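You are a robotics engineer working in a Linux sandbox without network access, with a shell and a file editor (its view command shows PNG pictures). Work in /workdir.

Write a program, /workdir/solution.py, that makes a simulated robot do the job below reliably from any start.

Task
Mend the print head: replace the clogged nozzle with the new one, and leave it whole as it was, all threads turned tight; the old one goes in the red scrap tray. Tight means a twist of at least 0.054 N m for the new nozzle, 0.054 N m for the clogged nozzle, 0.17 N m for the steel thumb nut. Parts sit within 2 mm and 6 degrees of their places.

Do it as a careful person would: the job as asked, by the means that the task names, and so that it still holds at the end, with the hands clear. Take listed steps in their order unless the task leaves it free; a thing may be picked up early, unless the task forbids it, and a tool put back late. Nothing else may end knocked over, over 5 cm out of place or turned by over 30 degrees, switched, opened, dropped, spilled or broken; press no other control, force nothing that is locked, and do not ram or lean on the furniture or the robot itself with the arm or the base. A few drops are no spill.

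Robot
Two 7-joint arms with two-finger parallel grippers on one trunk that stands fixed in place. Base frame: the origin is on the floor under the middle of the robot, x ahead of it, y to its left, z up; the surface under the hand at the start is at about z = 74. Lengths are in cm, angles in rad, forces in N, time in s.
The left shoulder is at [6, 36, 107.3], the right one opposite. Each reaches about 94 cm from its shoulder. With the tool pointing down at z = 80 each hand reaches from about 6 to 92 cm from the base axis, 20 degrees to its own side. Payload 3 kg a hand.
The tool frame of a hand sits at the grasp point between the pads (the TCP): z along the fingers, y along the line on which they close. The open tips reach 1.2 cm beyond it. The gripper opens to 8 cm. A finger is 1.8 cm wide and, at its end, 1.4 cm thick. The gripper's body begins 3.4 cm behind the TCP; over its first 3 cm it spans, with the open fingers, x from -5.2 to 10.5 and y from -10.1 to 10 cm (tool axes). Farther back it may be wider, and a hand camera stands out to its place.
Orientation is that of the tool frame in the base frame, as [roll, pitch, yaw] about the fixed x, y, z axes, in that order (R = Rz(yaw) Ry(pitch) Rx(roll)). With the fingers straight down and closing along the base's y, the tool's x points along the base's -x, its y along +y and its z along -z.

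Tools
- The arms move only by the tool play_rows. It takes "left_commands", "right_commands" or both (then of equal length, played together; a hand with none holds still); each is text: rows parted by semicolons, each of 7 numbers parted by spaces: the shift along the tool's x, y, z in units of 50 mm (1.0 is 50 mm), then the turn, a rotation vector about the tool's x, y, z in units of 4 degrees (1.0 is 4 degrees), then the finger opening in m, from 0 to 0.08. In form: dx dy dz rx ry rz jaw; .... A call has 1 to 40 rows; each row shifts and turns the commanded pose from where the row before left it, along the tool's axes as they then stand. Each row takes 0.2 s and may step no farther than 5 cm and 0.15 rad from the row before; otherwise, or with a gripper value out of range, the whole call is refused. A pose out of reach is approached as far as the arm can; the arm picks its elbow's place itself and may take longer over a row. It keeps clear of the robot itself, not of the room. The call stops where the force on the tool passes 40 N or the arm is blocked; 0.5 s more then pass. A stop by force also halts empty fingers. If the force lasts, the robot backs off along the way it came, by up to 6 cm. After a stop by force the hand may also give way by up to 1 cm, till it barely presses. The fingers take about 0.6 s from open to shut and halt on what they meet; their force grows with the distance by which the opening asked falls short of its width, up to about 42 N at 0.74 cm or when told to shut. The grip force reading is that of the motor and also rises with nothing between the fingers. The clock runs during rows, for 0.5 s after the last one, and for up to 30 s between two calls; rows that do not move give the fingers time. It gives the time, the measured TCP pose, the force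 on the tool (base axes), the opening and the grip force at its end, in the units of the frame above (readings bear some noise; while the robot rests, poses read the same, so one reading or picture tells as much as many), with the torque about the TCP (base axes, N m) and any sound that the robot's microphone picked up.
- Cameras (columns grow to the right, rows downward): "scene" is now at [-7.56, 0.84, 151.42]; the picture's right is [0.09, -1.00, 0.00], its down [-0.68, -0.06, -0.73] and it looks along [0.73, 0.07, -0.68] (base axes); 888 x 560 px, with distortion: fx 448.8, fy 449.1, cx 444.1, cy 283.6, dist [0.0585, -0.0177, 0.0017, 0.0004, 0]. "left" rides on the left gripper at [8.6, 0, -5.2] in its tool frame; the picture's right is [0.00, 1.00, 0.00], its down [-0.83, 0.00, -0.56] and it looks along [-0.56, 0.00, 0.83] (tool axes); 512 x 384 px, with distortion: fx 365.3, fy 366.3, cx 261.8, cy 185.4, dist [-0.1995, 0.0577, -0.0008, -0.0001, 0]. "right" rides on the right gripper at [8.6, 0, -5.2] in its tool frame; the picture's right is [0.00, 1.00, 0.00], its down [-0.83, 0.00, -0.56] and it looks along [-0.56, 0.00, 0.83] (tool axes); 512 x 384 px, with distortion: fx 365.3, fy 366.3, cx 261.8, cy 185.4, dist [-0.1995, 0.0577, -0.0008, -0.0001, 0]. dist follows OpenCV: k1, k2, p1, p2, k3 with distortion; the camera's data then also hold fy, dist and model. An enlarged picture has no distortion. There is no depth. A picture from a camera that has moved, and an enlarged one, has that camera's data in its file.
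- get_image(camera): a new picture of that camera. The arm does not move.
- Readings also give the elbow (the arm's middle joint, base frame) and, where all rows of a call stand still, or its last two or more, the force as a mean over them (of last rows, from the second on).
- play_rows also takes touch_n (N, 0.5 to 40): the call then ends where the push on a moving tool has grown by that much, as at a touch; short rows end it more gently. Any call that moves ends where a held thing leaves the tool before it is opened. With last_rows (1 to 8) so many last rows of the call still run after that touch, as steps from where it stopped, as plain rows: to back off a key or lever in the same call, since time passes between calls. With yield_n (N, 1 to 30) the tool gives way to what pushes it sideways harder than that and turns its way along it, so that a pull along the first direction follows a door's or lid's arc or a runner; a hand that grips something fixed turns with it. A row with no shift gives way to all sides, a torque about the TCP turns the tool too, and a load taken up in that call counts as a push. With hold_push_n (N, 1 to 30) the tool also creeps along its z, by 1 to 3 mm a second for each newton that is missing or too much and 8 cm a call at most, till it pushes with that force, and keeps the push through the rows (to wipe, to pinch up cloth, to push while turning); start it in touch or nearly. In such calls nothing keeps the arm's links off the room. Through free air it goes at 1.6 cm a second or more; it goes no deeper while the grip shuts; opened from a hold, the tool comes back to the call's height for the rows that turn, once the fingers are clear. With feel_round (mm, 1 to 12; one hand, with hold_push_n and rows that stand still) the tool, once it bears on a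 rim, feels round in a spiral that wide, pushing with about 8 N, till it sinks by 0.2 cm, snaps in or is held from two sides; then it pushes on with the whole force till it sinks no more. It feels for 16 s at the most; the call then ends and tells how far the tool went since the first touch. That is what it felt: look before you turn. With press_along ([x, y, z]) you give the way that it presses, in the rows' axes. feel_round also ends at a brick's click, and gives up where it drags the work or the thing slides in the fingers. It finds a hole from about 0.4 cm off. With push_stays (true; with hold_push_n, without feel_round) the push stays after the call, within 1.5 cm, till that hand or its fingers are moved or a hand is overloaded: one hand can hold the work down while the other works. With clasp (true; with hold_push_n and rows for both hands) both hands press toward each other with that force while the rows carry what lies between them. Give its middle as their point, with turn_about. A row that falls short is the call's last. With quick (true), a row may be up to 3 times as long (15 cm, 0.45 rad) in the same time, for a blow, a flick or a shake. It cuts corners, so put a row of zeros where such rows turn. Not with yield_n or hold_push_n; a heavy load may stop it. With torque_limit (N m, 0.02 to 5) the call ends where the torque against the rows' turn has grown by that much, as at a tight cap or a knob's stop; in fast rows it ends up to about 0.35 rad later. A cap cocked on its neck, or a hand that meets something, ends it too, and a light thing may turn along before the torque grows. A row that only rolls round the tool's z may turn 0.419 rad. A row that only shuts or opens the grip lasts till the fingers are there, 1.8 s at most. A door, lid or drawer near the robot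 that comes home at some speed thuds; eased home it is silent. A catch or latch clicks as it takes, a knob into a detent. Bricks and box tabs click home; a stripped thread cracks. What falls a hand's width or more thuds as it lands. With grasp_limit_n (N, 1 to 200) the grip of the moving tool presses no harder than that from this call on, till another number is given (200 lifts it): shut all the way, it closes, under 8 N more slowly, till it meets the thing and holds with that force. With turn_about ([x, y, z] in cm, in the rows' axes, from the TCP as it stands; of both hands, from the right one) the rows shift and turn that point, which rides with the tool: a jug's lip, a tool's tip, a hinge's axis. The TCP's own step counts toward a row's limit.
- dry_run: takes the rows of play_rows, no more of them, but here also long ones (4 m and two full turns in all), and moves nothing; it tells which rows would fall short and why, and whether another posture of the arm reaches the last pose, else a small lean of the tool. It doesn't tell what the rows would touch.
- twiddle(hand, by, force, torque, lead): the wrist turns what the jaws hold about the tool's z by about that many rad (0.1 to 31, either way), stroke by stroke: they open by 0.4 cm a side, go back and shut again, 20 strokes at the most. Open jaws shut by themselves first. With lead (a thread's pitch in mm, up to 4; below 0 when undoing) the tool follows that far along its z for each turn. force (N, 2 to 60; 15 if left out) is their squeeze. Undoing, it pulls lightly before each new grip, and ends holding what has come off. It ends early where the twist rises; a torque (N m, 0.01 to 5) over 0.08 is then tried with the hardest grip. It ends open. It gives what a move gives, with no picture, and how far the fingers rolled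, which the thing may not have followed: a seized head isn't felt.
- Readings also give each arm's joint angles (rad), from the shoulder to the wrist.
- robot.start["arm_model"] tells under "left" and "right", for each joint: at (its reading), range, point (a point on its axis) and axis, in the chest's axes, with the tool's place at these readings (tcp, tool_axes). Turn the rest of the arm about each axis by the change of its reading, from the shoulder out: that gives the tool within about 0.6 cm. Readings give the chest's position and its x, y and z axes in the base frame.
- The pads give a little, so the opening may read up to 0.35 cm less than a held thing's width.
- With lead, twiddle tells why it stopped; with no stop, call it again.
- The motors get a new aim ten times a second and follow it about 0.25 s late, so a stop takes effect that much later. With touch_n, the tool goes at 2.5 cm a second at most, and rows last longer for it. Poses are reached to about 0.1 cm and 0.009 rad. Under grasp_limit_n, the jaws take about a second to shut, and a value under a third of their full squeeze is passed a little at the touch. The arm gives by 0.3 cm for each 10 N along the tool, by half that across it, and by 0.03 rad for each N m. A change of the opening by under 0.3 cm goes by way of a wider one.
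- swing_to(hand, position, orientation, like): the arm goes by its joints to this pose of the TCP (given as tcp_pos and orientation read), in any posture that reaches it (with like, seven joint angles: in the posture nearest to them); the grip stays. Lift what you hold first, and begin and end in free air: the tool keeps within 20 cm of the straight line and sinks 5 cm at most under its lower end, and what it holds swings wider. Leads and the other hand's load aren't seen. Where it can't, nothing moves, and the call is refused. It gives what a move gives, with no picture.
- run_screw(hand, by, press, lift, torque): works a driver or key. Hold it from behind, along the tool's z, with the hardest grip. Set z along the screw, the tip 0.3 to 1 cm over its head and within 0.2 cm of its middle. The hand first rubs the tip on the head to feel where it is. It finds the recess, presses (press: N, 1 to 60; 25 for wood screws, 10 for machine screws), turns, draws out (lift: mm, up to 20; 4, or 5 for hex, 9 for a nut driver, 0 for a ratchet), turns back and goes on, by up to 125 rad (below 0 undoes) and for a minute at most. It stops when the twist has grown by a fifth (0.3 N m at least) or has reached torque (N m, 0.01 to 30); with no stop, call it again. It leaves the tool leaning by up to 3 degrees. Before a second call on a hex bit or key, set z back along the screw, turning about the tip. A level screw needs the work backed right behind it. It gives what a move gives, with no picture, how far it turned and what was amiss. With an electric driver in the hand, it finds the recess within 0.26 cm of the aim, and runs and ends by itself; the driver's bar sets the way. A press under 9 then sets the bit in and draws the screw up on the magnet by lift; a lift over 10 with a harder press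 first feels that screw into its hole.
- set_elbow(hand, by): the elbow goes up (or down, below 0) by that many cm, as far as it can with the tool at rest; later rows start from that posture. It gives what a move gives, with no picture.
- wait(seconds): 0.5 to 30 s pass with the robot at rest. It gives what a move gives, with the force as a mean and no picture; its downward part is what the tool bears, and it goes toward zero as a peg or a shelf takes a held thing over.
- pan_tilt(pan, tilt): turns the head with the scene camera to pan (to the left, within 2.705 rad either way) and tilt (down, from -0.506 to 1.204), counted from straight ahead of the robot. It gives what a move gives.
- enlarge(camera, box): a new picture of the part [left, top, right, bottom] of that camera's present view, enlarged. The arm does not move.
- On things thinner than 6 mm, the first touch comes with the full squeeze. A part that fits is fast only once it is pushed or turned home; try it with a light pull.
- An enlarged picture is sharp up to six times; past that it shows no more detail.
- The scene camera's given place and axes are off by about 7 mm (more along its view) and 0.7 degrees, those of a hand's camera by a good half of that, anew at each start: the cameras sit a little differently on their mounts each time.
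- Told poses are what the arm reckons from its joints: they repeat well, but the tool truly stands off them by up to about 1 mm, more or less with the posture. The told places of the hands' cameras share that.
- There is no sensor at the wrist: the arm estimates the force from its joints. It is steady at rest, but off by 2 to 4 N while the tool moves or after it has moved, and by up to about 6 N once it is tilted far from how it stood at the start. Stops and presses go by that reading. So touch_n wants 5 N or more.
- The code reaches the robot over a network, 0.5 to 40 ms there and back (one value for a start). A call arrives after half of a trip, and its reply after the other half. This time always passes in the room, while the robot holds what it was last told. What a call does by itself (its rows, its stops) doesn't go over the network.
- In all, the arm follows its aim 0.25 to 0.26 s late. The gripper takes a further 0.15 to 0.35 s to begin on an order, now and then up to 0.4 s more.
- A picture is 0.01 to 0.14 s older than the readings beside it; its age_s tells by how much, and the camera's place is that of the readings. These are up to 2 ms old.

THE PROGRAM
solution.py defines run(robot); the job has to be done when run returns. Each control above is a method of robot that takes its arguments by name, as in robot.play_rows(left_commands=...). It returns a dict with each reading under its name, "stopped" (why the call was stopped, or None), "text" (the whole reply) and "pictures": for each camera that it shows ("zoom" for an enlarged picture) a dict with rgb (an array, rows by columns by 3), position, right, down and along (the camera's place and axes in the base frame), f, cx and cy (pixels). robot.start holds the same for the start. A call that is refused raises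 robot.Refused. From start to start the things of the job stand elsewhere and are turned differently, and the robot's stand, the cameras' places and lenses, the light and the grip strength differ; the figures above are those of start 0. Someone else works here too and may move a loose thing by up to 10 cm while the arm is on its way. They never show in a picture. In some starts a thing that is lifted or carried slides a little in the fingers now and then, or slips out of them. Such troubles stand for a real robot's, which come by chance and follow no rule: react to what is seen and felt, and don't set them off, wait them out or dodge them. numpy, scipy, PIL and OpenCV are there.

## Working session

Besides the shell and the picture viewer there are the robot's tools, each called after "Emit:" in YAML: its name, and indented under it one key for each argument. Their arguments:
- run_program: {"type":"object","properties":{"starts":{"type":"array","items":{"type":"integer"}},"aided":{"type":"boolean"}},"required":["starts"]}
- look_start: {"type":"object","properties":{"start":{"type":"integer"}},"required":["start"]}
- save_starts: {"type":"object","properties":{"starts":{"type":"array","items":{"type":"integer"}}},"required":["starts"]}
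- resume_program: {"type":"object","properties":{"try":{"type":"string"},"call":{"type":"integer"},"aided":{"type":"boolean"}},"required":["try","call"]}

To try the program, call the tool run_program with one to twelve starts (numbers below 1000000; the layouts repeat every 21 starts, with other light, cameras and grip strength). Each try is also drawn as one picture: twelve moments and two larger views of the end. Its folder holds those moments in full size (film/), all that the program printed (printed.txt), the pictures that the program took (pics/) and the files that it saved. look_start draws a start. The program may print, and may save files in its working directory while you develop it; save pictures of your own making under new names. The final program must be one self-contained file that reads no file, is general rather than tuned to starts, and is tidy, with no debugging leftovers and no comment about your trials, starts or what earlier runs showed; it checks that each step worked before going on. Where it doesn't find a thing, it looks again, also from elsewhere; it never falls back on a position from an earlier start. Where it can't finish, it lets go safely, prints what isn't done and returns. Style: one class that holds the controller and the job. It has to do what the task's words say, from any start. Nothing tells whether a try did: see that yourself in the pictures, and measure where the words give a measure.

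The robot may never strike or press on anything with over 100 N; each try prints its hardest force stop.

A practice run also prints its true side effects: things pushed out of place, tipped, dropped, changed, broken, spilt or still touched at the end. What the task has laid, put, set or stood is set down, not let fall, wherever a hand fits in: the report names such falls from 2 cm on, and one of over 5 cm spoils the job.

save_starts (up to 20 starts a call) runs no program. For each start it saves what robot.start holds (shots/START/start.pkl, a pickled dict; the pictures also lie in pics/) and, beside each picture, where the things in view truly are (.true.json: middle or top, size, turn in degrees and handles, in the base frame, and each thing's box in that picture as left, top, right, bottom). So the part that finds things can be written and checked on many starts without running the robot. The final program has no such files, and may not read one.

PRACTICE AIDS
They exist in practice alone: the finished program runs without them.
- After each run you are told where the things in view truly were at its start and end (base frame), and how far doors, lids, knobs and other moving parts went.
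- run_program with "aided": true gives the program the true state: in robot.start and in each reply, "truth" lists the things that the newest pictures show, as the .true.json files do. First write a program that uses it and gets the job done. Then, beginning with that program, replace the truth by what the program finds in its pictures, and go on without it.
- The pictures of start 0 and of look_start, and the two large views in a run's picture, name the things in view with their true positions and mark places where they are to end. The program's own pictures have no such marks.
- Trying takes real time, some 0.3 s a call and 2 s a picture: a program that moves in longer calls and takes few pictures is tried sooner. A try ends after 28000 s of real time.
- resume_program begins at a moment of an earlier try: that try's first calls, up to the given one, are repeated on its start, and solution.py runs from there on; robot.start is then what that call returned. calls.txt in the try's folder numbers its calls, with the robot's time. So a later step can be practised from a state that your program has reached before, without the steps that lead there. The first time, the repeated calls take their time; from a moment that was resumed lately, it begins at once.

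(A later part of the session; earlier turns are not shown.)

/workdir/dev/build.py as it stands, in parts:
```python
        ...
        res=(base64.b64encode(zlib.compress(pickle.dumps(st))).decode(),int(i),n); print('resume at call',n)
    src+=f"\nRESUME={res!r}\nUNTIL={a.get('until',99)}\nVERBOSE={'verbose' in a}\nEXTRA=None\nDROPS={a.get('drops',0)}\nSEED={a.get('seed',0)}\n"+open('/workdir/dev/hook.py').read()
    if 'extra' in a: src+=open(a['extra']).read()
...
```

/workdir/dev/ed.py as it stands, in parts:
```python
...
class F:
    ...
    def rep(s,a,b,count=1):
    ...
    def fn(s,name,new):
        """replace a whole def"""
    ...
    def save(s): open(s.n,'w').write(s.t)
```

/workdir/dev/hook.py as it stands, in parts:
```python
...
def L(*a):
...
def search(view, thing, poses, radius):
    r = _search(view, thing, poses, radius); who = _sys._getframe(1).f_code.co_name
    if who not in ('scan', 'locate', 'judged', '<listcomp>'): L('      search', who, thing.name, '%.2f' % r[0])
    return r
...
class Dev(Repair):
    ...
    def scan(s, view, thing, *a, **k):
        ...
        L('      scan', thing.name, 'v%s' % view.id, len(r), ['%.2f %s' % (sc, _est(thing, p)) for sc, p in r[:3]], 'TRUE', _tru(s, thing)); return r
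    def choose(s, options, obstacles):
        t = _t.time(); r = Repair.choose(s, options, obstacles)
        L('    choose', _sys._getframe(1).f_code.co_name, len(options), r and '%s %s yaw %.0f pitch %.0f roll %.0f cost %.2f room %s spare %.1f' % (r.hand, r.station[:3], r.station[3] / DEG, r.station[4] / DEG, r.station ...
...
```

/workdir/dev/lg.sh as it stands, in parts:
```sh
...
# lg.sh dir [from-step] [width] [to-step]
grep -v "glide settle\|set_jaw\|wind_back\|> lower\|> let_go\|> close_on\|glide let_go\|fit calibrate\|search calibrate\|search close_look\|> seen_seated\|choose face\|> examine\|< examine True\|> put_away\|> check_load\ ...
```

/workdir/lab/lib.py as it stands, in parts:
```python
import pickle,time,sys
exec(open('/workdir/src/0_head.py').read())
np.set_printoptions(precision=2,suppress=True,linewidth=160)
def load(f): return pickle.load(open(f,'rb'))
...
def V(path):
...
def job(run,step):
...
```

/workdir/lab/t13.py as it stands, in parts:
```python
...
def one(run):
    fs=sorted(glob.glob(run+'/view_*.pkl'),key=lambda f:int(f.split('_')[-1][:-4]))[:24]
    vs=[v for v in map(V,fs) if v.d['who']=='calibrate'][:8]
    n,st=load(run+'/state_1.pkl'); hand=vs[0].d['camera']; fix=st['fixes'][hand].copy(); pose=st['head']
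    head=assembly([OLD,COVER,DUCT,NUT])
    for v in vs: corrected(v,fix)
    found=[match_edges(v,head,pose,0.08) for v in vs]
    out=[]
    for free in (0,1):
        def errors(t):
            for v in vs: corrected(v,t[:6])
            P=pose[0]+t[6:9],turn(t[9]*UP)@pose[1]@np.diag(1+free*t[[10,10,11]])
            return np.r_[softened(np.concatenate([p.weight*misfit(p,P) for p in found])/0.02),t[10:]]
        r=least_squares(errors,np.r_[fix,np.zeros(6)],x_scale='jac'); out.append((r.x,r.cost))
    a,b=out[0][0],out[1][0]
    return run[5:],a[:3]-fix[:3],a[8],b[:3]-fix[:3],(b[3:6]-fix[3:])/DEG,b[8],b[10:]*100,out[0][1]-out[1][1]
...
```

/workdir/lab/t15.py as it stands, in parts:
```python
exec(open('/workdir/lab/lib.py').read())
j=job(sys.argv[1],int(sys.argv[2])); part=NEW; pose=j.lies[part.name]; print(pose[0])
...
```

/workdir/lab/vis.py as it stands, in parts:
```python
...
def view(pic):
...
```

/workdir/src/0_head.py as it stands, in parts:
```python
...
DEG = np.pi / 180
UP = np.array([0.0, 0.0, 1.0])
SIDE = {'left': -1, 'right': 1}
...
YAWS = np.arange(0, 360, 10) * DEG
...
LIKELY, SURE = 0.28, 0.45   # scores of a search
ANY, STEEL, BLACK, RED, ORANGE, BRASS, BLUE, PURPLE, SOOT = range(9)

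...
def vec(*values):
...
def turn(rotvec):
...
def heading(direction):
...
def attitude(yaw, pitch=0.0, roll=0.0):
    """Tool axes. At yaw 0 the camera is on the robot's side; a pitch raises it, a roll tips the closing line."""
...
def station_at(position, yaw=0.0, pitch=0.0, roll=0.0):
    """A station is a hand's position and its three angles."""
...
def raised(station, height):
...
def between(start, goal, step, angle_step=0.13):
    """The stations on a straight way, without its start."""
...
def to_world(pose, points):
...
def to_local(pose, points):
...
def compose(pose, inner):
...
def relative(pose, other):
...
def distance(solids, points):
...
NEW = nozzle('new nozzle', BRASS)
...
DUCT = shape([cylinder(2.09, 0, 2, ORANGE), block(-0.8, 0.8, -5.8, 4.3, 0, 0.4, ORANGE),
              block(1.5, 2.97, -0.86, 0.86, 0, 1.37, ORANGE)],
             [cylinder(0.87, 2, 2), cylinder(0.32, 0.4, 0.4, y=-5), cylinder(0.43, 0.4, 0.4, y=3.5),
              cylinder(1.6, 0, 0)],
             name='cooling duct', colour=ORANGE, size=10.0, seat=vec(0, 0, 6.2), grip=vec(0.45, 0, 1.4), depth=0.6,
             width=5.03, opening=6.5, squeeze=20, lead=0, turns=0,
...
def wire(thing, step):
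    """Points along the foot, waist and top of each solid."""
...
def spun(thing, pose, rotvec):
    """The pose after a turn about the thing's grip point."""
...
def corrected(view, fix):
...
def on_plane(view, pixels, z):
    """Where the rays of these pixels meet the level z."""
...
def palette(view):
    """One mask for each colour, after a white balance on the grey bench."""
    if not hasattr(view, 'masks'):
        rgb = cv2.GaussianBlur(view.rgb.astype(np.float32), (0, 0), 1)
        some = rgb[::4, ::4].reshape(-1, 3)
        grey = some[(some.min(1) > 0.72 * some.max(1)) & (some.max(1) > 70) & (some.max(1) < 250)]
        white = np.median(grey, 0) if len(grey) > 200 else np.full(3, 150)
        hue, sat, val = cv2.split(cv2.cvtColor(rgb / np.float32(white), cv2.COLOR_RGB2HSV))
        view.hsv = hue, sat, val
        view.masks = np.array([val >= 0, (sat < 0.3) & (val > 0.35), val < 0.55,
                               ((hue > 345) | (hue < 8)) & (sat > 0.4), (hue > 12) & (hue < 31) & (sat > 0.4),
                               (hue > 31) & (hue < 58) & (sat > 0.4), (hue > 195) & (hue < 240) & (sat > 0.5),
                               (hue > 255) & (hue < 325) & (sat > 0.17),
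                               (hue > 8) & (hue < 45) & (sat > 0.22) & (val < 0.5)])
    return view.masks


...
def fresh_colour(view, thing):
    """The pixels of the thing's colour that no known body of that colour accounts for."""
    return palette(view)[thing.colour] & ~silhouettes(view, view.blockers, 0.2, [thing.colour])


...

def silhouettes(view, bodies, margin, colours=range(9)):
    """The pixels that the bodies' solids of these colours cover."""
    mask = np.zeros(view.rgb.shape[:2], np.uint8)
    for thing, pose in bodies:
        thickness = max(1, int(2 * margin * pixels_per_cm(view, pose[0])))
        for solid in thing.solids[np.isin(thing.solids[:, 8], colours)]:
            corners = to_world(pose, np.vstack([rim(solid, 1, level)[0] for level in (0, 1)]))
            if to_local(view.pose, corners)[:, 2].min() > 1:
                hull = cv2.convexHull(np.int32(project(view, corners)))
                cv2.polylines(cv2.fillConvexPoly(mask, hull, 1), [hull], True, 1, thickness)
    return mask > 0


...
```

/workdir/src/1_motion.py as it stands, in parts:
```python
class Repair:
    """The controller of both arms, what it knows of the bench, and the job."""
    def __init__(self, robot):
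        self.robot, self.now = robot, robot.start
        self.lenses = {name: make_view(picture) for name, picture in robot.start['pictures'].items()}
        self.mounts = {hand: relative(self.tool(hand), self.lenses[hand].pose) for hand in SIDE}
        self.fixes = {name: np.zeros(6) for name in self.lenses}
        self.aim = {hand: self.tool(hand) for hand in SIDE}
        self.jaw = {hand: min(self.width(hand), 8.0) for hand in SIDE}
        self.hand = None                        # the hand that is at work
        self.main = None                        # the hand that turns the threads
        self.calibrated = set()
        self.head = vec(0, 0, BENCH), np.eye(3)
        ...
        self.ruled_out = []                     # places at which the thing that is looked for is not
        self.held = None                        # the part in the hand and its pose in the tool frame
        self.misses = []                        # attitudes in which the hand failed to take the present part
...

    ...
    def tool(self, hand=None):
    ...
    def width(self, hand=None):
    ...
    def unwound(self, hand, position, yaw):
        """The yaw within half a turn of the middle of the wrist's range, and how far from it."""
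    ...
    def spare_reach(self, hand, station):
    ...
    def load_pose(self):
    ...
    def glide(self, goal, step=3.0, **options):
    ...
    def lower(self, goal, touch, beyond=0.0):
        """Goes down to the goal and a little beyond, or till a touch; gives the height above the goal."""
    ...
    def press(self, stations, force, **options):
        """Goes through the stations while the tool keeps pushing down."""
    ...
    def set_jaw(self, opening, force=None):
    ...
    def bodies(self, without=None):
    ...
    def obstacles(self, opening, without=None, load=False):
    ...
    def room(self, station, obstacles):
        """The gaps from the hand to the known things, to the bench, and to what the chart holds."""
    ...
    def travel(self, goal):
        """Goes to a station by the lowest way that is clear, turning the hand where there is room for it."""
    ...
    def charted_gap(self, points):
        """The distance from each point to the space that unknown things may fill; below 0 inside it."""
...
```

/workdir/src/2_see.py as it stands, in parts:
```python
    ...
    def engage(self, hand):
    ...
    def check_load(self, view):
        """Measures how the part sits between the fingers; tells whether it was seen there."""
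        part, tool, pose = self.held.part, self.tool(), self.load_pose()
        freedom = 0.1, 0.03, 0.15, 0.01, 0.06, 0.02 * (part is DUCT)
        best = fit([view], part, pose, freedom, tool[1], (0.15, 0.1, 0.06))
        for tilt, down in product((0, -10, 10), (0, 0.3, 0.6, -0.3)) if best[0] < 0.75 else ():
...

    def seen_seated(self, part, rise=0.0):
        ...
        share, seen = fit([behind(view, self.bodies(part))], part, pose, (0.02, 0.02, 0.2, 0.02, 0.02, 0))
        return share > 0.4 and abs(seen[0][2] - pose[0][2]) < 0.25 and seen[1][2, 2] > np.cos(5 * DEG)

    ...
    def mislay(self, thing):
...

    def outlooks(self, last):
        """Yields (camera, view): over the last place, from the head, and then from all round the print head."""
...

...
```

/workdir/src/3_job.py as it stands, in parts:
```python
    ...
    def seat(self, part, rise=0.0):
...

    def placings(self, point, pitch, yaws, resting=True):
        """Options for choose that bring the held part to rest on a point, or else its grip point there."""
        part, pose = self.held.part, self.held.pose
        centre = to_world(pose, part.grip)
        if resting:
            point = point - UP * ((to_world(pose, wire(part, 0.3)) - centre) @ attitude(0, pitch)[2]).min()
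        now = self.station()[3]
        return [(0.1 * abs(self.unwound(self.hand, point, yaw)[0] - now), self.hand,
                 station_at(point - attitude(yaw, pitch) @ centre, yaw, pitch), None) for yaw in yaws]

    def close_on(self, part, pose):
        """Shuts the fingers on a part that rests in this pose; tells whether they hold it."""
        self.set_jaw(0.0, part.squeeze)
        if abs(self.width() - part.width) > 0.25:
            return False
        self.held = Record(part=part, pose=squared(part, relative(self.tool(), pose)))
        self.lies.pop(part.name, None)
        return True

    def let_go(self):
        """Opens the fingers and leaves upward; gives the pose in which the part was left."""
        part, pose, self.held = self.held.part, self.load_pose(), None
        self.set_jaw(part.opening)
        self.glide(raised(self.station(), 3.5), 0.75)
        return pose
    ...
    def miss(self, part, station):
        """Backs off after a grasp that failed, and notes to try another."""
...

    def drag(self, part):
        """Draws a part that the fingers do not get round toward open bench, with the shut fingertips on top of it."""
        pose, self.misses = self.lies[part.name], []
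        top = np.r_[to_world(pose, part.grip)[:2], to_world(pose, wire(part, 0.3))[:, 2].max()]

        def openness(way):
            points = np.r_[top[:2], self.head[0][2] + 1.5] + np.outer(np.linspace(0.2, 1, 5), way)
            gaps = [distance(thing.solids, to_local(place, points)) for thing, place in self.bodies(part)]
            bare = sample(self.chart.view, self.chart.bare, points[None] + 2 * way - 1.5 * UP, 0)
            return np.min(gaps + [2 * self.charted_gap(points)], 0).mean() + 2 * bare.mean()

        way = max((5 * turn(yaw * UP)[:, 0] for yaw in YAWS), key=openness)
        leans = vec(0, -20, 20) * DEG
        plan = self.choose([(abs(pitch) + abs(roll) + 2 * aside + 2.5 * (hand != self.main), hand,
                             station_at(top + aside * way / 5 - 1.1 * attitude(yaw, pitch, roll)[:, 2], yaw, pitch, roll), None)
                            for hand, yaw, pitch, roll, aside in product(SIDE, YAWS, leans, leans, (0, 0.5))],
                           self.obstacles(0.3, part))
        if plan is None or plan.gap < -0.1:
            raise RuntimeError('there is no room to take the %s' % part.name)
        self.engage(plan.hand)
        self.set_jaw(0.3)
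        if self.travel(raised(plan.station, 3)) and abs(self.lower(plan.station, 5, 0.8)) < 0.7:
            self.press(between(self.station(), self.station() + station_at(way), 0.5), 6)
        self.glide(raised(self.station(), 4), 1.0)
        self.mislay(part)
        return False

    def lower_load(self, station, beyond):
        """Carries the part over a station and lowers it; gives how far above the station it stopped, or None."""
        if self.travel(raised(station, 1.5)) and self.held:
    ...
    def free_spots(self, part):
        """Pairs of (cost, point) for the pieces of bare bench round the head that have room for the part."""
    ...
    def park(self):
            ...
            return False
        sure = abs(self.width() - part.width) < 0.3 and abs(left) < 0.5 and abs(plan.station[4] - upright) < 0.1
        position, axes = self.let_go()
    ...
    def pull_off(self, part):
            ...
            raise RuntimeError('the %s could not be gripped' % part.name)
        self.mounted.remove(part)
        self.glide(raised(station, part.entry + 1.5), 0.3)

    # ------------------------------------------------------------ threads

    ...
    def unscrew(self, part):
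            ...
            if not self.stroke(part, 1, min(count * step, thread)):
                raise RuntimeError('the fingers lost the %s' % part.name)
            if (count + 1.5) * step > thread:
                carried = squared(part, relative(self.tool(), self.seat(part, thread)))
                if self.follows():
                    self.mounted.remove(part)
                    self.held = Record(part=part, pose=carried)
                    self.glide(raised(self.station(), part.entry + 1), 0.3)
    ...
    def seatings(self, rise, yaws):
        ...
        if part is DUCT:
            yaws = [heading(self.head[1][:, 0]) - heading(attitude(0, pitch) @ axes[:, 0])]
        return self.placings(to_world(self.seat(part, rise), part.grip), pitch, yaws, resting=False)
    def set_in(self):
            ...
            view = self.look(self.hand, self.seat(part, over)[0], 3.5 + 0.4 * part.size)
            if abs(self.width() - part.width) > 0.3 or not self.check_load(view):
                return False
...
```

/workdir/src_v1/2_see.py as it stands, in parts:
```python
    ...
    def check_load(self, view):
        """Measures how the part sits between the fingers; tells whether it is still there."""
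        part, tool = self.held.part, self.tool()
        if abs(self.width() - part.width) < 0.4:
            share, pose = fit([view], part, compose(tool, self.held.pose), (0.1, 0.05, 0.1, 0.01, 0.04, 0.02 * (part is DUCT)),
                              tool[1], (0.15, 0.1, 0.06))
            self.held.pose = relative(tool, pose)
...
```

```bash
cd /workdir && F='^  *File\|^ *self\.\|^ *\^\|^ *r = \|Traceback\|scan \|pick_up False'; dev/lg.sh 028_start41 4 150 | grep -v "$F" | sed -n '/INJECT/,$p' | head -64; echo; dev/lg.sh 028_start32 0 150 1| grep -v "^ #" | head -20; grep -c scan runs/028_start32/log.txt; grep -h "fit seen_seated" runs/02[3-8]*/log.txt | awk '{print $3,$6}' | sort | awk '{a[$1]=a[$1]" "$2} END{for(k in a) print k,a[k]}'
```

```text
 INJECT DUCT [71.7 8.5 87.9]
 #279 t557 travel set_in [75.62, 9.53, 87.9] F [0.3, -0.6, -0.6] w 0.0 T -0.0 {'heard': 'thud'}
 DROPPED #280 {'DUCT': array([75.62, 9.54, 87.3])}
 < set_in False
 > find #280 t559 DUCT
 stance DUCT [286, 288] 0.8 [72.4 7.7 75.0] yaw -90 tilt 0.0 TRUE ([72.4, 7.7, 75.0], -90.0, 0)
 choose plan_grasp 292 left [72.2 8.0 76.2] yaw -90 pitch 0 roll -10 cost 7.2 room [-0.1 0.1 3. ] spare 10.8
 choose plan_grasp 90 left [72.2 7.9 76.5] yaw -90 pitch 0 roll -15 cost 3.4 room [0.4 0.1 3. ] spare 12.1
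 fit look DUCT v291 0.9 [72.4 7.7 75.0] yaw -90 tilt 0.0 TRUE ([72.4, 7.7, 75.0], -90.0, 0)
 choose plan_grasp 60 left [72.2 7.9 76.5] yaw -90 pitch 0 roll -15 cost 3.5 room [0.4 0.1 3. ] spare 12.0
 fit look DUCT v294 0.9 [72.4 7.7 75.0] yaw -90 tilt 0.0 TRUE ([72.4, 7.7, 75.0], -90.0, 0)
 < close_on False
 > miss #297 t588 DUCT
 > find #299 t592 DUCT
 stance DUCT [305, 307] 0.8 [73.6 7.4 75.0] yaw -99 tilt 0.0 TRUE ([73.7, 7.4, 75.0], -99.0, 0)
 choose plan_grasp 292 left [73.6 7.8 76.5] yaw -99 pitch 40 roll -10 cost 4.6 room [0.2 0.1 3. ] spare 4.2
 choose plan_grasp 58 left [73.6 7.8 76.5] yaw -99 pitch 40 roll -10 cost 4.6 room [0.2 0.1 3. ] spare 4.2
 fit look DUCT v310 0.9 [73.6 7.4 75.0] yaw -99 tilt 0.0 TRUE ([73.7, 7.4, 75.0], -99.0, 0)
 choose plan_grasp 58 left [73.6 7.8 76.5] yaw -99 pitch 40 roll -10 cost 4.5 room [0.2 0.1 3. ] spare 4.2
 fit look DUCT v313 0.9 [73.6 7.4 75.0] yaw -99 tilt 0.0 TRUE ([73.7, 7.4, 75.0], -99.0, 0)
 < close_on False
 > miss #317 t622 DUCT
 > find #319 t624 DUCT
 stance DUCT [325, 327] 0.8 [74.0 7.3 75.0] yaw -100 tilt 0.0 TRUE ([74.1, 7.3, 75.0], -100.0, 0)
 choose plan_grasp 292 left [74.0 7.8 76.5] yaw 80 pitch -30 roll 10 cost 9.0 room [-0.1 0.1 3. ] spare 5.8
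 choose plan_grasp 66 left [74.0 7.3 76.1] yaw 80 pitch -30 roll 5 cost 8.5 room [-0.1 0.1 2.4] spare 4.1
 > drag #327 t636 DUCT
 choose drag 1296 left [74.2 8.1 77.1] yaw -190 pitch 0 roll 0 cost 0.0 room [0.9 1.8 3. ] spare 6.3
 < lower 0.11
 > find #332 t656 DUCT
 stance DUCT [339, 341] 0.8 [70.9 8.5 75.0] yaw -99 tilt 0.0 TRUE ([70.9, 8.6, 75.0], -99.0, 0)
 choose plan_grasp 292 left [70.9 9.2 76.3] yaw -99 pitch 10 roll -10 cost 1.7 room [0.7 0.1 3. ] spare 11.8
 choose plan_grasp 83 left [70.9 9.2 76.3] yaw -99 pitch 10 roll -10 cost 1.7 room [0.7 0.1 3. ] spare 11.8
 fit look DUCT v344 0.9 [70.9 8.5 75.0] yaw -99 tilt 0.0 TRUE ([70.9, 8.6, 75.0], -99.0, 0)
 choose plan_grasp 83 left [70.9 9.2 76.3] yaw -99 pitch 10 roll -10 cost 1.7 room [0.7 0.1 3. ] spare 11.8
 fit look DUCT v347 0.9 [70.9 8.5 75.0] yaw -99 tilt 0.0 TRUE ([70.9, 8.6, 75.0], -99.0, 0)
 < close_on False
 > miss #350 t684 DUCT
 > find #352 t687 DUCT
 stance DUCT [358, 360] 0.8 [71.3 8.4 75.0] yaw -100 tilt 0.0 TRUE ([71.4, 8.4, 75.0], -101.0, 0)
 choose plan_grasp 292 left [71.3 8.7 76.5] yaw -100 pitch 50 roll -10 cost 3.6 room [0.3 0.1 3. ] spare 4.9
 choose plan_grasp 59 left [71.3 8.7 76.5] yaw -100 pitch 45 roll -10 cost 2.9 room [0.5 0.1 3. ] spare 5.9
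 fit look DUCT v363 1.0 [71.3 8.4 75.0] yaw -100 tilt 0.0 TRUE ([71.4, 8.4, 75.0], -101.0, 0)
 choose plan_grasp 57 left [71.3 8.8 76.5] yaw -100 pitch 45 roll -10 cost 2.9 room [0.5 0.1 3. ] spare 5.9
 fit look DUCT v366 1.0 [71.3 8.4 75.0] yaw -100 tilt 0.0 TRUE ([71.4, 8.4, 75.0], -101.0, 0)
 < close_on False
 > miss #370 t715 DUCT
 > find #372 t718 DUCT
 stance DUCT [379, 381] 0.8 [71.8 8.3 75.0] yaw -102 tilt 0.0 TRUE ([71.9, 8.3, 75.0], -102.0, 0)
 choose plan_grasp 292 left [71.8 8.8 76.4] yaw 78 pitch -30 roll 10 cost 7.4 room [0.1 0.1 3. ] spare 8.5
 choose plan_grasp 66 left [71.8 9.1 76.8] yaw 78 pitch -25 roll 15 cost 6.6 room [1.0 0.1 3. ] spare 10.7
 fit look DUCT v384 0.8 [71.8 8.4 75.0] yaw -102 tilt 0.0 TRUE ([71.9, 8.3, 75.0], -102.0, 0)
 choose plan_grasp 40 left [71.8 9.5 76.8 ] yaw 78 pitch -20 roll 15 cost 6.3 room [1. 0.1 3. ] spare 11.6
 fit look DUCT v387 0.9 [71.8 8.3 75.0] yaw -102 tilt 0.0 TRUE ([71.9, 8.3, 75.0], -102.0, 0)
 < close_on False
 > miss #392 t752 DUCT
 > find #394 t755 DUCT
 stance DUCT [400, 402] 0.9 [72.2 7.9 75.0] yaw -110 tilt 0.0 TRUE ([72.2, 7.9, 75.0], -110.0, 0)
 choose plan_grasp 292 left [72.2 8.4 76.5] yaw -110 pitch 30 roll -10 cost 4.8 room [0.8 0.1 3. ] spare 9.3
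 choose plan_grasp 66 left [72.3 8.6 76.5] yaw -110 pitch 35 roll -10 cost 4.7 room [0.9 0.1 3. ] spare 8.7
 fit look DUCT v405 0.9 [72.1 7.9 75.0] yaw -110 tilt 0.0 TRUE ([72.2, 7.9, 75.0], -110.0, 0)
 choose plan_grasp 61 left [72.3 8.5 76.5] yaw -110 pitch 40 roll -10 cost 4.7 room [1.1 0.1 3. ] spare 8.1
 fit look DUCT v408 0.9 [72.1 7.9 75.0] yaw -110 tilt 0.0 TRUE ([72.2, 7.9, 75.0], -110.0, 0)
 < close_on False

== 0 survey the bench #0 t0 real 0
 scan head v3 9 ['0.4 [76.8 6.2 78.2] yaw -90 tilt 0.0', '0.0 [50.1 15.6 78.2] yaw 90 tilt 0.0', '0.0 [50.1 16.6 78.2] yaw 90 tilt 0.0'] 
 search find_head head 0.44
 fit find_head head v4 0.7 [77.0 6.1 78.2] yaw -91 tilt 0.0 
 scan scrap tray v4 37 ['0.7 [78.4 22.1 75.2] yaw -90 tilt 0.0 TRUE ([77.0, 21.5, 74.4], -90.0, None)
 scan scrap tray v5 1 ['0.7 [78.4 22.1 75.2] yaw -90 tilt 0.0'] TRUE ([77.0, 21.5, 74.4], -90.0, None)
 > calibrate #10 t4
 fix [-0.0 -0.0 0.0] [-0.4 -0.2 -0.0] head [75.8 5.8 74.0] -0.33
 > touch_head #27 t68
 fix [-0.0 -0.0 0.1] [-0.4 -0.2 -0.0] head [75.8 5.8 73.9] -0.33
 > find #32 t84 NEW
 stance NEW [35, 37] 0.0 [76.4 5.8 81.3] yaw 90 tilt 90.0 TRUE ([75.8, -14.4, 76.0], -143.0, 0)
 < examine False
 scan NEW v53 23 ['0.3 [75.3 8.8 74.6] yaw -210 tilt 90.0 TRUE ([75.8, -14.4, 76.0], -143.0, 0)
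 scan NEW v54 3 ['0.3 [75.0 8.7 74.6] yaw -210 tilt 90.0 TRUE ([75.8, -14.4, 76.0], -143.0, 0)
 scan NEW v55 3 ['0.3 [75.1 8.7 74.6] yaw -210 tilt 90.0 TRUE ([75.8, -14.4, 76.0], -143.0, 0)
 scan NEW v57 17 ['0.3 [98.0 -14.6 74.6] yaw -190 tilt 90.0 TRUE ([75.8, -14.4, 76.0], -143.0, 0)
 scan NEW v58 16 ['0.3 [90.1 -14.5 74.6] yaw -190 tilt 90.0 TRUE ([75.8, -14.4, 76.0], -143.0, 0)
 stance NEW [61, 63] 0.1 [75.1 7.8 74.8] yaw 40 tilt 90.0 TRUE ([75.8, -14.4, 76.0], -143.0, 0)
 < examine False
29
heater  0.82 0.87 0.87 0.88 0.88 0.89 0.91 0.94 0.94 0.95 0.95 0.96 0.96 0.96 0.96 0.97 0.97 0.97 0.98 0.99
new  0.35 0.49 0.75 0.81 0.81 0.82 0.83 0.84 0.84 0.85 0.85 0.86 0.87 0.87 0.87 0.87 0.88 0.88 0.88 0.89 0.89 0.89 0.90 0.90 0.90 0.90 0.90 0.91 0.91 0.91 0.92 0.92 0.92 0.93 0.93 0.93 0.93 0.94 0.95 0.97
thumb  0.68 0.73 0.73 0.75 0.75 0.75 0.75 0.76 0.77 0.77 0.77 0.79 0.79 0.79 0.79 0.80 0.81 0.81 0.81 0.82 0.83 0.83 0.83 0.83 0.83 0.84 0.84 0.85 0.85 0.86 0.86 0.86 0.86 0.87
cooling  0.85 0.87 0.88 0.88 0.88 0.89 0.89 0.90 0.90 0.91 0.91 0.92 0.92 0.92 0.93 0.93 0.94 0.95
```

```bash
cd /workdir && cat > lab/t16.py <<'EOF'
exec(open('/workdir/lab/lib.py').read())
for run in sorted(glob.glob('runs/02[58]*'))[::2]:
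    out=[]
    for f in sorted(glob.glob(run+'/view_*.pkl'),key=lambda f:int(f.split('_')[-1][:-4])):
        d=load(f); T=d['truth'].get('new nozzle')
        if not T or T['tilt']>3 or T['centre'][2]>77 or d['who'] not in('find_head','spot','examine','close_look','outlooks'): continue
        v=V(f); pose=(vec(*T['centre'])-2.01*UP,np.eye(3))
        if d['camera']=='scene': pose=d['lies'].get('new nozzle') or pose
        s,pose=search(v,NEW,[pose],1 if d['camera']!='scene' else 3)
        m=silhouettes(v,[(NEW,pose)],0,[BRASS]); m=cv2.erode(np.uint8(m),np.ones((3,3)))>0
        palette(v); h,sa,va=v.hsv; y=(h>20)&(h<70)&(sa>.4)
        X=on_plane(v,np.argwhere(y)[:,::-1],74); far=np.linalg.norm((X-pose[0])[:,:2],axis=1)>5
        t=np.zeros_like(y); t[y]=far&(np.linalg.norm((X-d['head'][0])[:,:2],axis=1)>15)&(X[:,0]<90)&(X[:,1]>-35); t=cv2.erode(np.uint8(t),np.ones((3,3)))>0
        if (m&y).sum()>20 and len(out)<3 and not any(o[0]==d['camera'][0]+d['who'][0] for o in out):
            out.append((d['camera'][0]+d['who'][0],'%.2f'%s,np.percentile(h[m&y],[10,50,90]).round(),np.percentile(h[t],[5,50,95]).round() if t.sum()>50 else '-'))
    print(run[9:],*[' '.join(map(str,o)).replace('. ',' ').replace('.]',']') for o in out],sep=' | ')
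EOF
python3 lab/t16.py; dev/lg.sh 028_start32 0 150 1| grep -v "^ #" | tail -n +21
```

```text
start23 | sf 0.28 [42 44 48] [23 28 50] | ss 0.20 [38 40 43] [45 46 47] | so 0.27 [42 45 48] [26 30 50]
start28 | sf 0.44 [39 42 43] [22 28 49] | ss 0.54 [39 42 43] - | le 0.56 [36 39 41] -
start31 | sf 0.12 [22 24 39] [23 27 49] | ss 0.16 [21 35 40] - | le 0.04 [23 24 24] -
start35 | sf 0.38 [41 43 44] [23 28 49] | ss 0.48 [38 40 41] [46 47 48] | le 0.13 [41 42 45] [44 44 45]
start40 | sf 0.45 [41 43 44] [22 23 49] | ss 0.54 [39 41 43] [25 28 48] | re 0.49 [38 40 42] -
start24 | sf 0.46 [41 42 44] [23 28 50] | ss 0.55 [39 41 42] [25 47 48] | re 0.46 [38 41 41] -
start29 | sf 0.45 [40 42 44] [22 24 48] | ss 0.57 [38 40 42] [29 30 31] | re 0.58 [38 40 41] -
start32 | sf 0.16 [41 44 46] [22 29 48] | ss 0.14 [39 41 42] [45 46 47] | lo 0.21 [39 42 43] [45 46 47]
start38 | sf 0.39 [37 41 43] [23 27 50] | ss 0.51 [37 41 42] - | le 0.57 [36 40 41] -
 stance NEW [65, 67] 0.1 [74.8 7.1 73.4 ] yaw -250 tilt 30.5 TRUE ([75.8, -14.4, 76.0], -143.0, 0)
 < examine False
 > calibrate #67 t140
 fix [0.4 -0.4 0.1] [-0.1 0.1 -0.0] head [75.8 5.8 73.9] -0.33
 stance NEW [89, 93] 0.0 [93.8 -14.5 75.0] yaw 16 tilt 122.5 TRUE ([75.8, -14.4, 76.0], -143.0, 0)
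 < examine False
 stance NEW [95, 97] 0.0 [95.1 -17.4 74.5] yaw 60 tilt 90.0 TRUE ([75.8, -14.4, 76.0], -143.0, 0)
 < examine False
 stance NEW [99, 101] 0.1 [55.6 -17.2 73.5] yaw -15 tilt 60.3 TRUE ([75.8, -14.4, 76.0], -143.0, 0)
 < examine False
 scan NEW v103 19 ['0.4 [75.8 -14.3 75.9] yaw -90 tilt 0.0 TRUE ([75.8, -14.4, 76.0], -143.0, 0)
 scan NEW v104 12 ['0.4 [75.7 -14.3 75.9] yaw -90 tilt 0.0 TRUE ([75.8, -14.4, 76.0], -143.0, 0)
 stance NEW [106, 108] 0.8 [75.8 -14.4 76. ] yaw -90 tilt 0.0 TRUE ([75.8, -14.4, 76.0], -143.0, 0)
== 1 take off the NUT #108 t228 real 334
```

```bash
cd /workdir && cat > tmp/e.py <<'EOF'
exec(open('/workdir/dev/ed.py').read())
f=F('0_head.py')
f.rep("PURPLE, SOOT = range(9)","PURPLE, SOOT, TAPE = range(10)")
f.rep("""        view.hsv = hue, sat, val
""","""        view.hsv = hue, sat, val
        yellow = (hue > 28) & (hue < 58) & (sat > 0.4)
        tape_hue = np.clip(np.percentile(np.r_[hue[yellow], 0], 75), 45.5, 49)
""").rep("(hue > 31) & (hue < 58) & (sat > 0.4), (hue > 195)","yellow, (hue > 195)")
f.rep("(sat > 0.22) & (val < 0.5)])","(sat > 0.22) & (val < 0.5), yellow & (hue > tape_hue - 2)])")
f.rep("""that no known body of that colour accounts for.\"\"\"
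    return palette(view)[thing.colour] & ~silhouettes""","""that neither a known body nor the tape on the bench accounts for.\"\"\"
    return palette(view)[thing.colour] & ~palette(view)[TAPE] & ~silhouettes""")
f.rep("colours=range(9)","colours=range(TAPE)")
f.fn('squared','''
def squared(part, pose, width):
    """A part's pose in the tool frame between shut pads: centred, and parallel to them unless the width says not."""
    if width < part.width + 0.1:
        across = pose[1][:, 0] if part is DUCT else np.cross(pose[1][:, 2], np.cross([0, 1, 0], pose[1][:, 2]))
        pose = spun(part, pose, np.cross(across, [0, np.sign(across[1]), 0]) / np.linalg.norm(across))
    return pose[0] - to_world(pose, part.grip) * [0, 1, 0], pose[1]
''').save()
f=F('1_motion.py')
f.fn('choose','''
    def choose(self, options, obstacles, shifts=(0 * UP,)):
        """The best of (cost, hand, station, extra) once the want of room and reach, at each shift, adds to the cost."""
        best, least = None, 30
        for cost, hand, station, extra in sorted(options, key=lambda option: option[0]):
            if cost >= least:
                break
            station[3], twist = self.unwound(hand, station[:3], station[3])
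            way = [station + station_at(shift) for shift in shifts]
            spare = min(self.spare_reach(hand, stop) for stop in way)
            cost += 0.3 * max(0, 1.5 - spare) + 3 * max(0, twist - 2.3)
            if spare < -0.4 or twist > 155 * DEG or cost >= least:
                continue
            known, bench, charted = np.min([self.room(stop, obstacles) for stop in way], 0)
            cost += 5 * max(0, 0.9 - known) ** 2 + 40 * max(0, 0.15 - bench) + 2 * max(0, 1.3 - charted) ** 2
            if cost < least:
                best, least = Record(hand=hand, station=station, extra=extra, cost=cost, gap=min(known, bench)), cost
        return best
''').rep("# the part in the hand and its pose in the tool frame","# the part in the hand, its width and its pose in the tool frame").save()
f=F('2_see.py')
f.rep("""        part, tool, pose = self.held.part, self.tool(), self.load_pose()
        freedom = 0.1, 0.03, 0.15, 0.01, 0.06, 0.02 * (part is DUCT)
""","""        part, tool = self.held.part, self.tool()
        pose = compose(tool, squared(part, self.held.pose, self.width()))
        freedom = 0.1, 0.03, 0.15, 0.015 + 0.5 * max(0, self.width() - part.width), 0.06, 0.02 * (part is DUCT)
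""")
f.rep("return share > 0.4 and abs(seen","return share > 0.55 and abs(seen").save()
f=F('3_job.py')
f.fn('close_on','''
    def close_on(self, part, pose):
        """Shuts the fingers on a part that rests in this pose; tells whether they hold it."""
        self.set_jaw(0.0, part.squeeze)
        pose = relative(self.tool(), pose)
        if not part.width - 0.25 < self.width() < np.ptp(to_world(pose, wire(part, 0.3))[:, 1]) + 0.2:
            return False
        self.held = Record(part=part, pose=squared(part, pose, self.width()), width=self.width())
        self.lies.pop(part.name, None)
        return True

    def grip_unchanged(self):
        return self.held.part.width - 0.3 < self.width() < self.held.width + 0.25
''')
f.rep("sure = abs(self.width() - part.width) < 0.3 and","sure = self.grip_unchanged() and")
f.rep("if abs(self.width() - part.width) > 0.3 or not self.check_load(view):","if not self.grip_unchanged() or not self.check_load(view):")
f.fn('placings','''
    def placings(self, point, pitch, yaws, resting=True):
        """Options for choose that bring the held part to rest on a point, or else its grip point there."""
        part, pose = self.held.part, self.held.pose
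        centre, roll = to_world(pose, part.grip), -np.arcsin(pose[1][1, 2])
        if resting:
            point = point - UP * ((to_world(pose, wire(part, 0.3)) - centre) @ attitude(0, pitch, roll)[2]).min()
        now = self.station()[3]
        return [(0.1 * abs(self.unwound(self.hand, point, yaw)[0] - now), self.hand,
                 station_at(point - attitude(yaw, pitch, roll) @ centre, yaw, pitch, roll), None) for yaw in yaws]
''')
f.rep("heading(attitude(0, pitch) @ axes[:, 0])]","heading(attitude(0, pitch, -np.arcsin(axes[1, 2])) @ axes[:, 0])]")
f.fn('drag','''
    def drag(self, part):
        """Draws a part that the fingers do not get round toward open bench, with the shut fingertips on top of it."""
        pose, self.misses = self.lies[part.name], []
        top = np.r_[to_world(pose, part.grip)[:2], to_world(pose, wire(part, 0.3))[:, 2].max()]
        spots = [spot for _, spot in self.free_spots(part)[:30]]

        def hindrance(way):
            points = np.r_[top[:2], self.head[0][2] + 1.5] + np.outer(np.linspace(0.2, 1, 5), way)
            gaps = [distance(thing.solids, to_local(place, points)) for thing, place in self.bodies(part)]
            gap = np.min(gaps + [self.charted_gap(points)], 0)
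            return 0.3 * np.linalg.norm(spots - points[-1], axis=1).mean() - gap.mean() + 5 * max(0, 0.5 - gap.min())

        leans = vec(0, -20, 20) * DEG
        for way in sorted((6 * turn(yaw * UP)[:, 0] for yaw in YAWS[::2]), key=hindrance)[:6]:
            options = [(abs(pitch) + abs(roll) + 10 * aside + 2.5 * (hand != self.main), hand,
                        station_at(top + aside * way - 1.1 * attitude(yaw, pitch, roll)[:, 2], yaw, pitch, roll), None)
                       for hand, yaw, pitch, roll, aside in product(SIDE, YAWS, leans, leans, (0, 0.08))]
            plan = self.choose(options, self.obstacles(0.3, part), (0 * way, way / 2, way))
            if plan and plan.cost < 8 and plan.gap > -0.1:
                self.engage(plan.hand)
                self.set_jaw(0.3)
                if self.travel(raised(plan.station, 3)) and abs(self.lower(plan.station, 5, 0.8)) < 0.7:
                    self.press(between(self.station(), self.station() + station_at(way), 0.5), 5)
                self.glide(raised(self.station(), 4), 1.0)
                self.mislay(part)
                return False
        raise RuntimeError('there is no room to take the %s' % part.name)
''')
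f.rep("""                raise RuntimeError('the fingers lost the %s' % part.name)
""","""                self.mounted.remove(part)
                self.lies[part.name] = self.seat(part)
                return self.miss(part, self.station())
""")
f.rep("carried = squared(part, relative(self.tool(), self.seat(part, thread)))","carried = squared(part, relative(self.tool(), self.seat(part, thread)), part.width)")
f.rep("Record(part=part, pose=carried)","Record(part=part, pose=carried, width=part.width)")
f.save()
t=open('/workdir/dev/hook.py').read()
t=t.replace("def choose(s, options, obstacles):\n        t = _t.time(); r = Repair.choose(s, options, obstacles)","def choose(s, options, obstacles, *a):\n        t = _t.time(); r = Repair.choose(s, options, obstacles, *a)")
t=t.replace("if who not in ('scan', 'locate', 'judged', '<listcomp>'): L('      search', who,","if who not in ('scan', 'locate', 'judged', '<listcomp>'): L('      search', who.replace('close_look', 'close_look' if radius > 0.1 else 'verify'),")
open('/workdir/dev/hook.py','w').write(t)
EOF
python3 tmp/e.py && cat > lab/t17.py <<'EOF'
# scene scan for the new nozzle on stored survey views
exec(open('/workdir/lab/lib.py').read())
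for run in sys.argv[1:]:
    j=job(run,1); j.lies.pop(NEW.name,None); out=[]
    for i in range(4,10):
        try: v=V(f'runs/{run}/view_{i}.pkl')
        except: continue
        T=v.d['truth'].get('new nozzle')
        if v.d['camera']!='scene' or not T: continue
        corrected(v,j.fixes['scene']); r=j.scan(v,NEW,True)
        e=[np.linalg.norm(p[0][:2]-T['centre'][:2])<2.5 for s,p in r]
        out.append('%.2f/%.2f'%(max([s for (s,p),k in zip(r,e) if k],default=0),max([s for (s,p),k in zip(r,e) if not k],default=0)))
    print(run,*out)
EOF
python3 lab/t17.py 025_start23 028_start32 025_start31 025_start40 028_start35 028_start38 025_start26 025_start41; grep -h carry runs/028*/log.txt | awk '{print $2,$NF}' | sort | uniq -c | sort -k2,2 -k3,3n | awk '{printf "%s:%s x%s  ",$2,$3,$1}'
```

```text
<function run at 0x7f857af84400>
028_start32 0.41/0.17 0.00/0.15 0.00/0.16 0.00/0.07 0.50/0.13 0.00/0.07
025_start31 0.19/0.17 0.19/0.16 0.19/0.16 0.21/0.16 0.00/0.04 0.21/0.17
025_start40 0.39/0.18 0.00/0.11 0.00/0.12 0.00/0.08 0.00/0.00 0.00/0.10
028_start35 0.41/0.23 0.00/0.16 0.51/0.26
028_start38 0.49/0.16 0.51/0.15 0.47/0.15
025_start26 0.37/0.12 0.46/0.17 0.42/0.14 0.00/0.00 0.41/0.15 0.00/0.17
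025_start41 0.40/0.07 0.49/0.00 0.53/0.00
clogged:80 x8  clogged:86 x5  clogged:89 x3  cooling:79 x1  cooling:81 x1  cooling:86 x8  cooling:88 x11  heater:82 x1  heater:86 x8  heater:88 x8  new:84 x16  new:85 x3  new:87 x3  new:88 x1  thumb:79 x4  thumb:82 x1  thumb:84 x6  thumb:85 x5  thumb:86 x3  thumb:87 x3  
```

```bash
cd /workdir && ls && wc -l src/*.py && python3 dev/build.py && cat dev/build.py && ls runs | tail -20
```

```text
dev
lab
pics
runs
shots
solution.py
src
src_v1
start0
tmp
  678 src/0_head.py
  242 src/1_motion.py
  262 src/2_see.py
  434 src/3_job.py
 1616 total
"""build.py [final] | [until=N] [verbose] [resume=runs/xxx:step] [extra=file]"""
import sys,glob,pickle,zlib,base64
a=dict(x.split('=') if '=' in x else (x,1) for x in sys.argv[1:])
src=''.join(open(f).read() for f in sorted(glob.glob('/workdir/src/[0-9]_*.py')))
if 'final' not in a:
    res=None
    if 'resume' in a:
        d,i=a['resume'].split(':'); n,st=pickle.load(open(f'/workdir/{d}/state_{i}.pkl','rb'))
        for v in list(st['lenses'].values())+([st['chart'].view] if st['chart'] else []):
            for k in('masks','hsv','tone'): vars(v).pop(k,None)
            v.rgb=v.rgb*0
        res=(base64.b64encode(zlib.compress(pickle.dumps(st))).decode(),int(i),n); print('resume at call',n)
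    src+=f"\nRESUME={res!r}\nUNTIL={a.get('until',99)}\nVERBOSE={'verbose' in a}\nEXTRA=None\nDROPS={a.get('drops',0)}\nSEED={a.get('seed',0)}\n"+open('/workdir/dev/hook.py').read()
    if 'extra' in a: src+=open(a['extra']).read()
open('/workdir/solution.py','w').write(src); compile(src,'s','exec')
025_start23
025_start26
025_start28
025_start29
025_start31
025_start33
025_start35
025_start36
025_start40
025_start41
026_start33
027_start33
028_start24
028_start27
028_start29
028_start30
028_start32
028_start35
028_start38
028_start41
```

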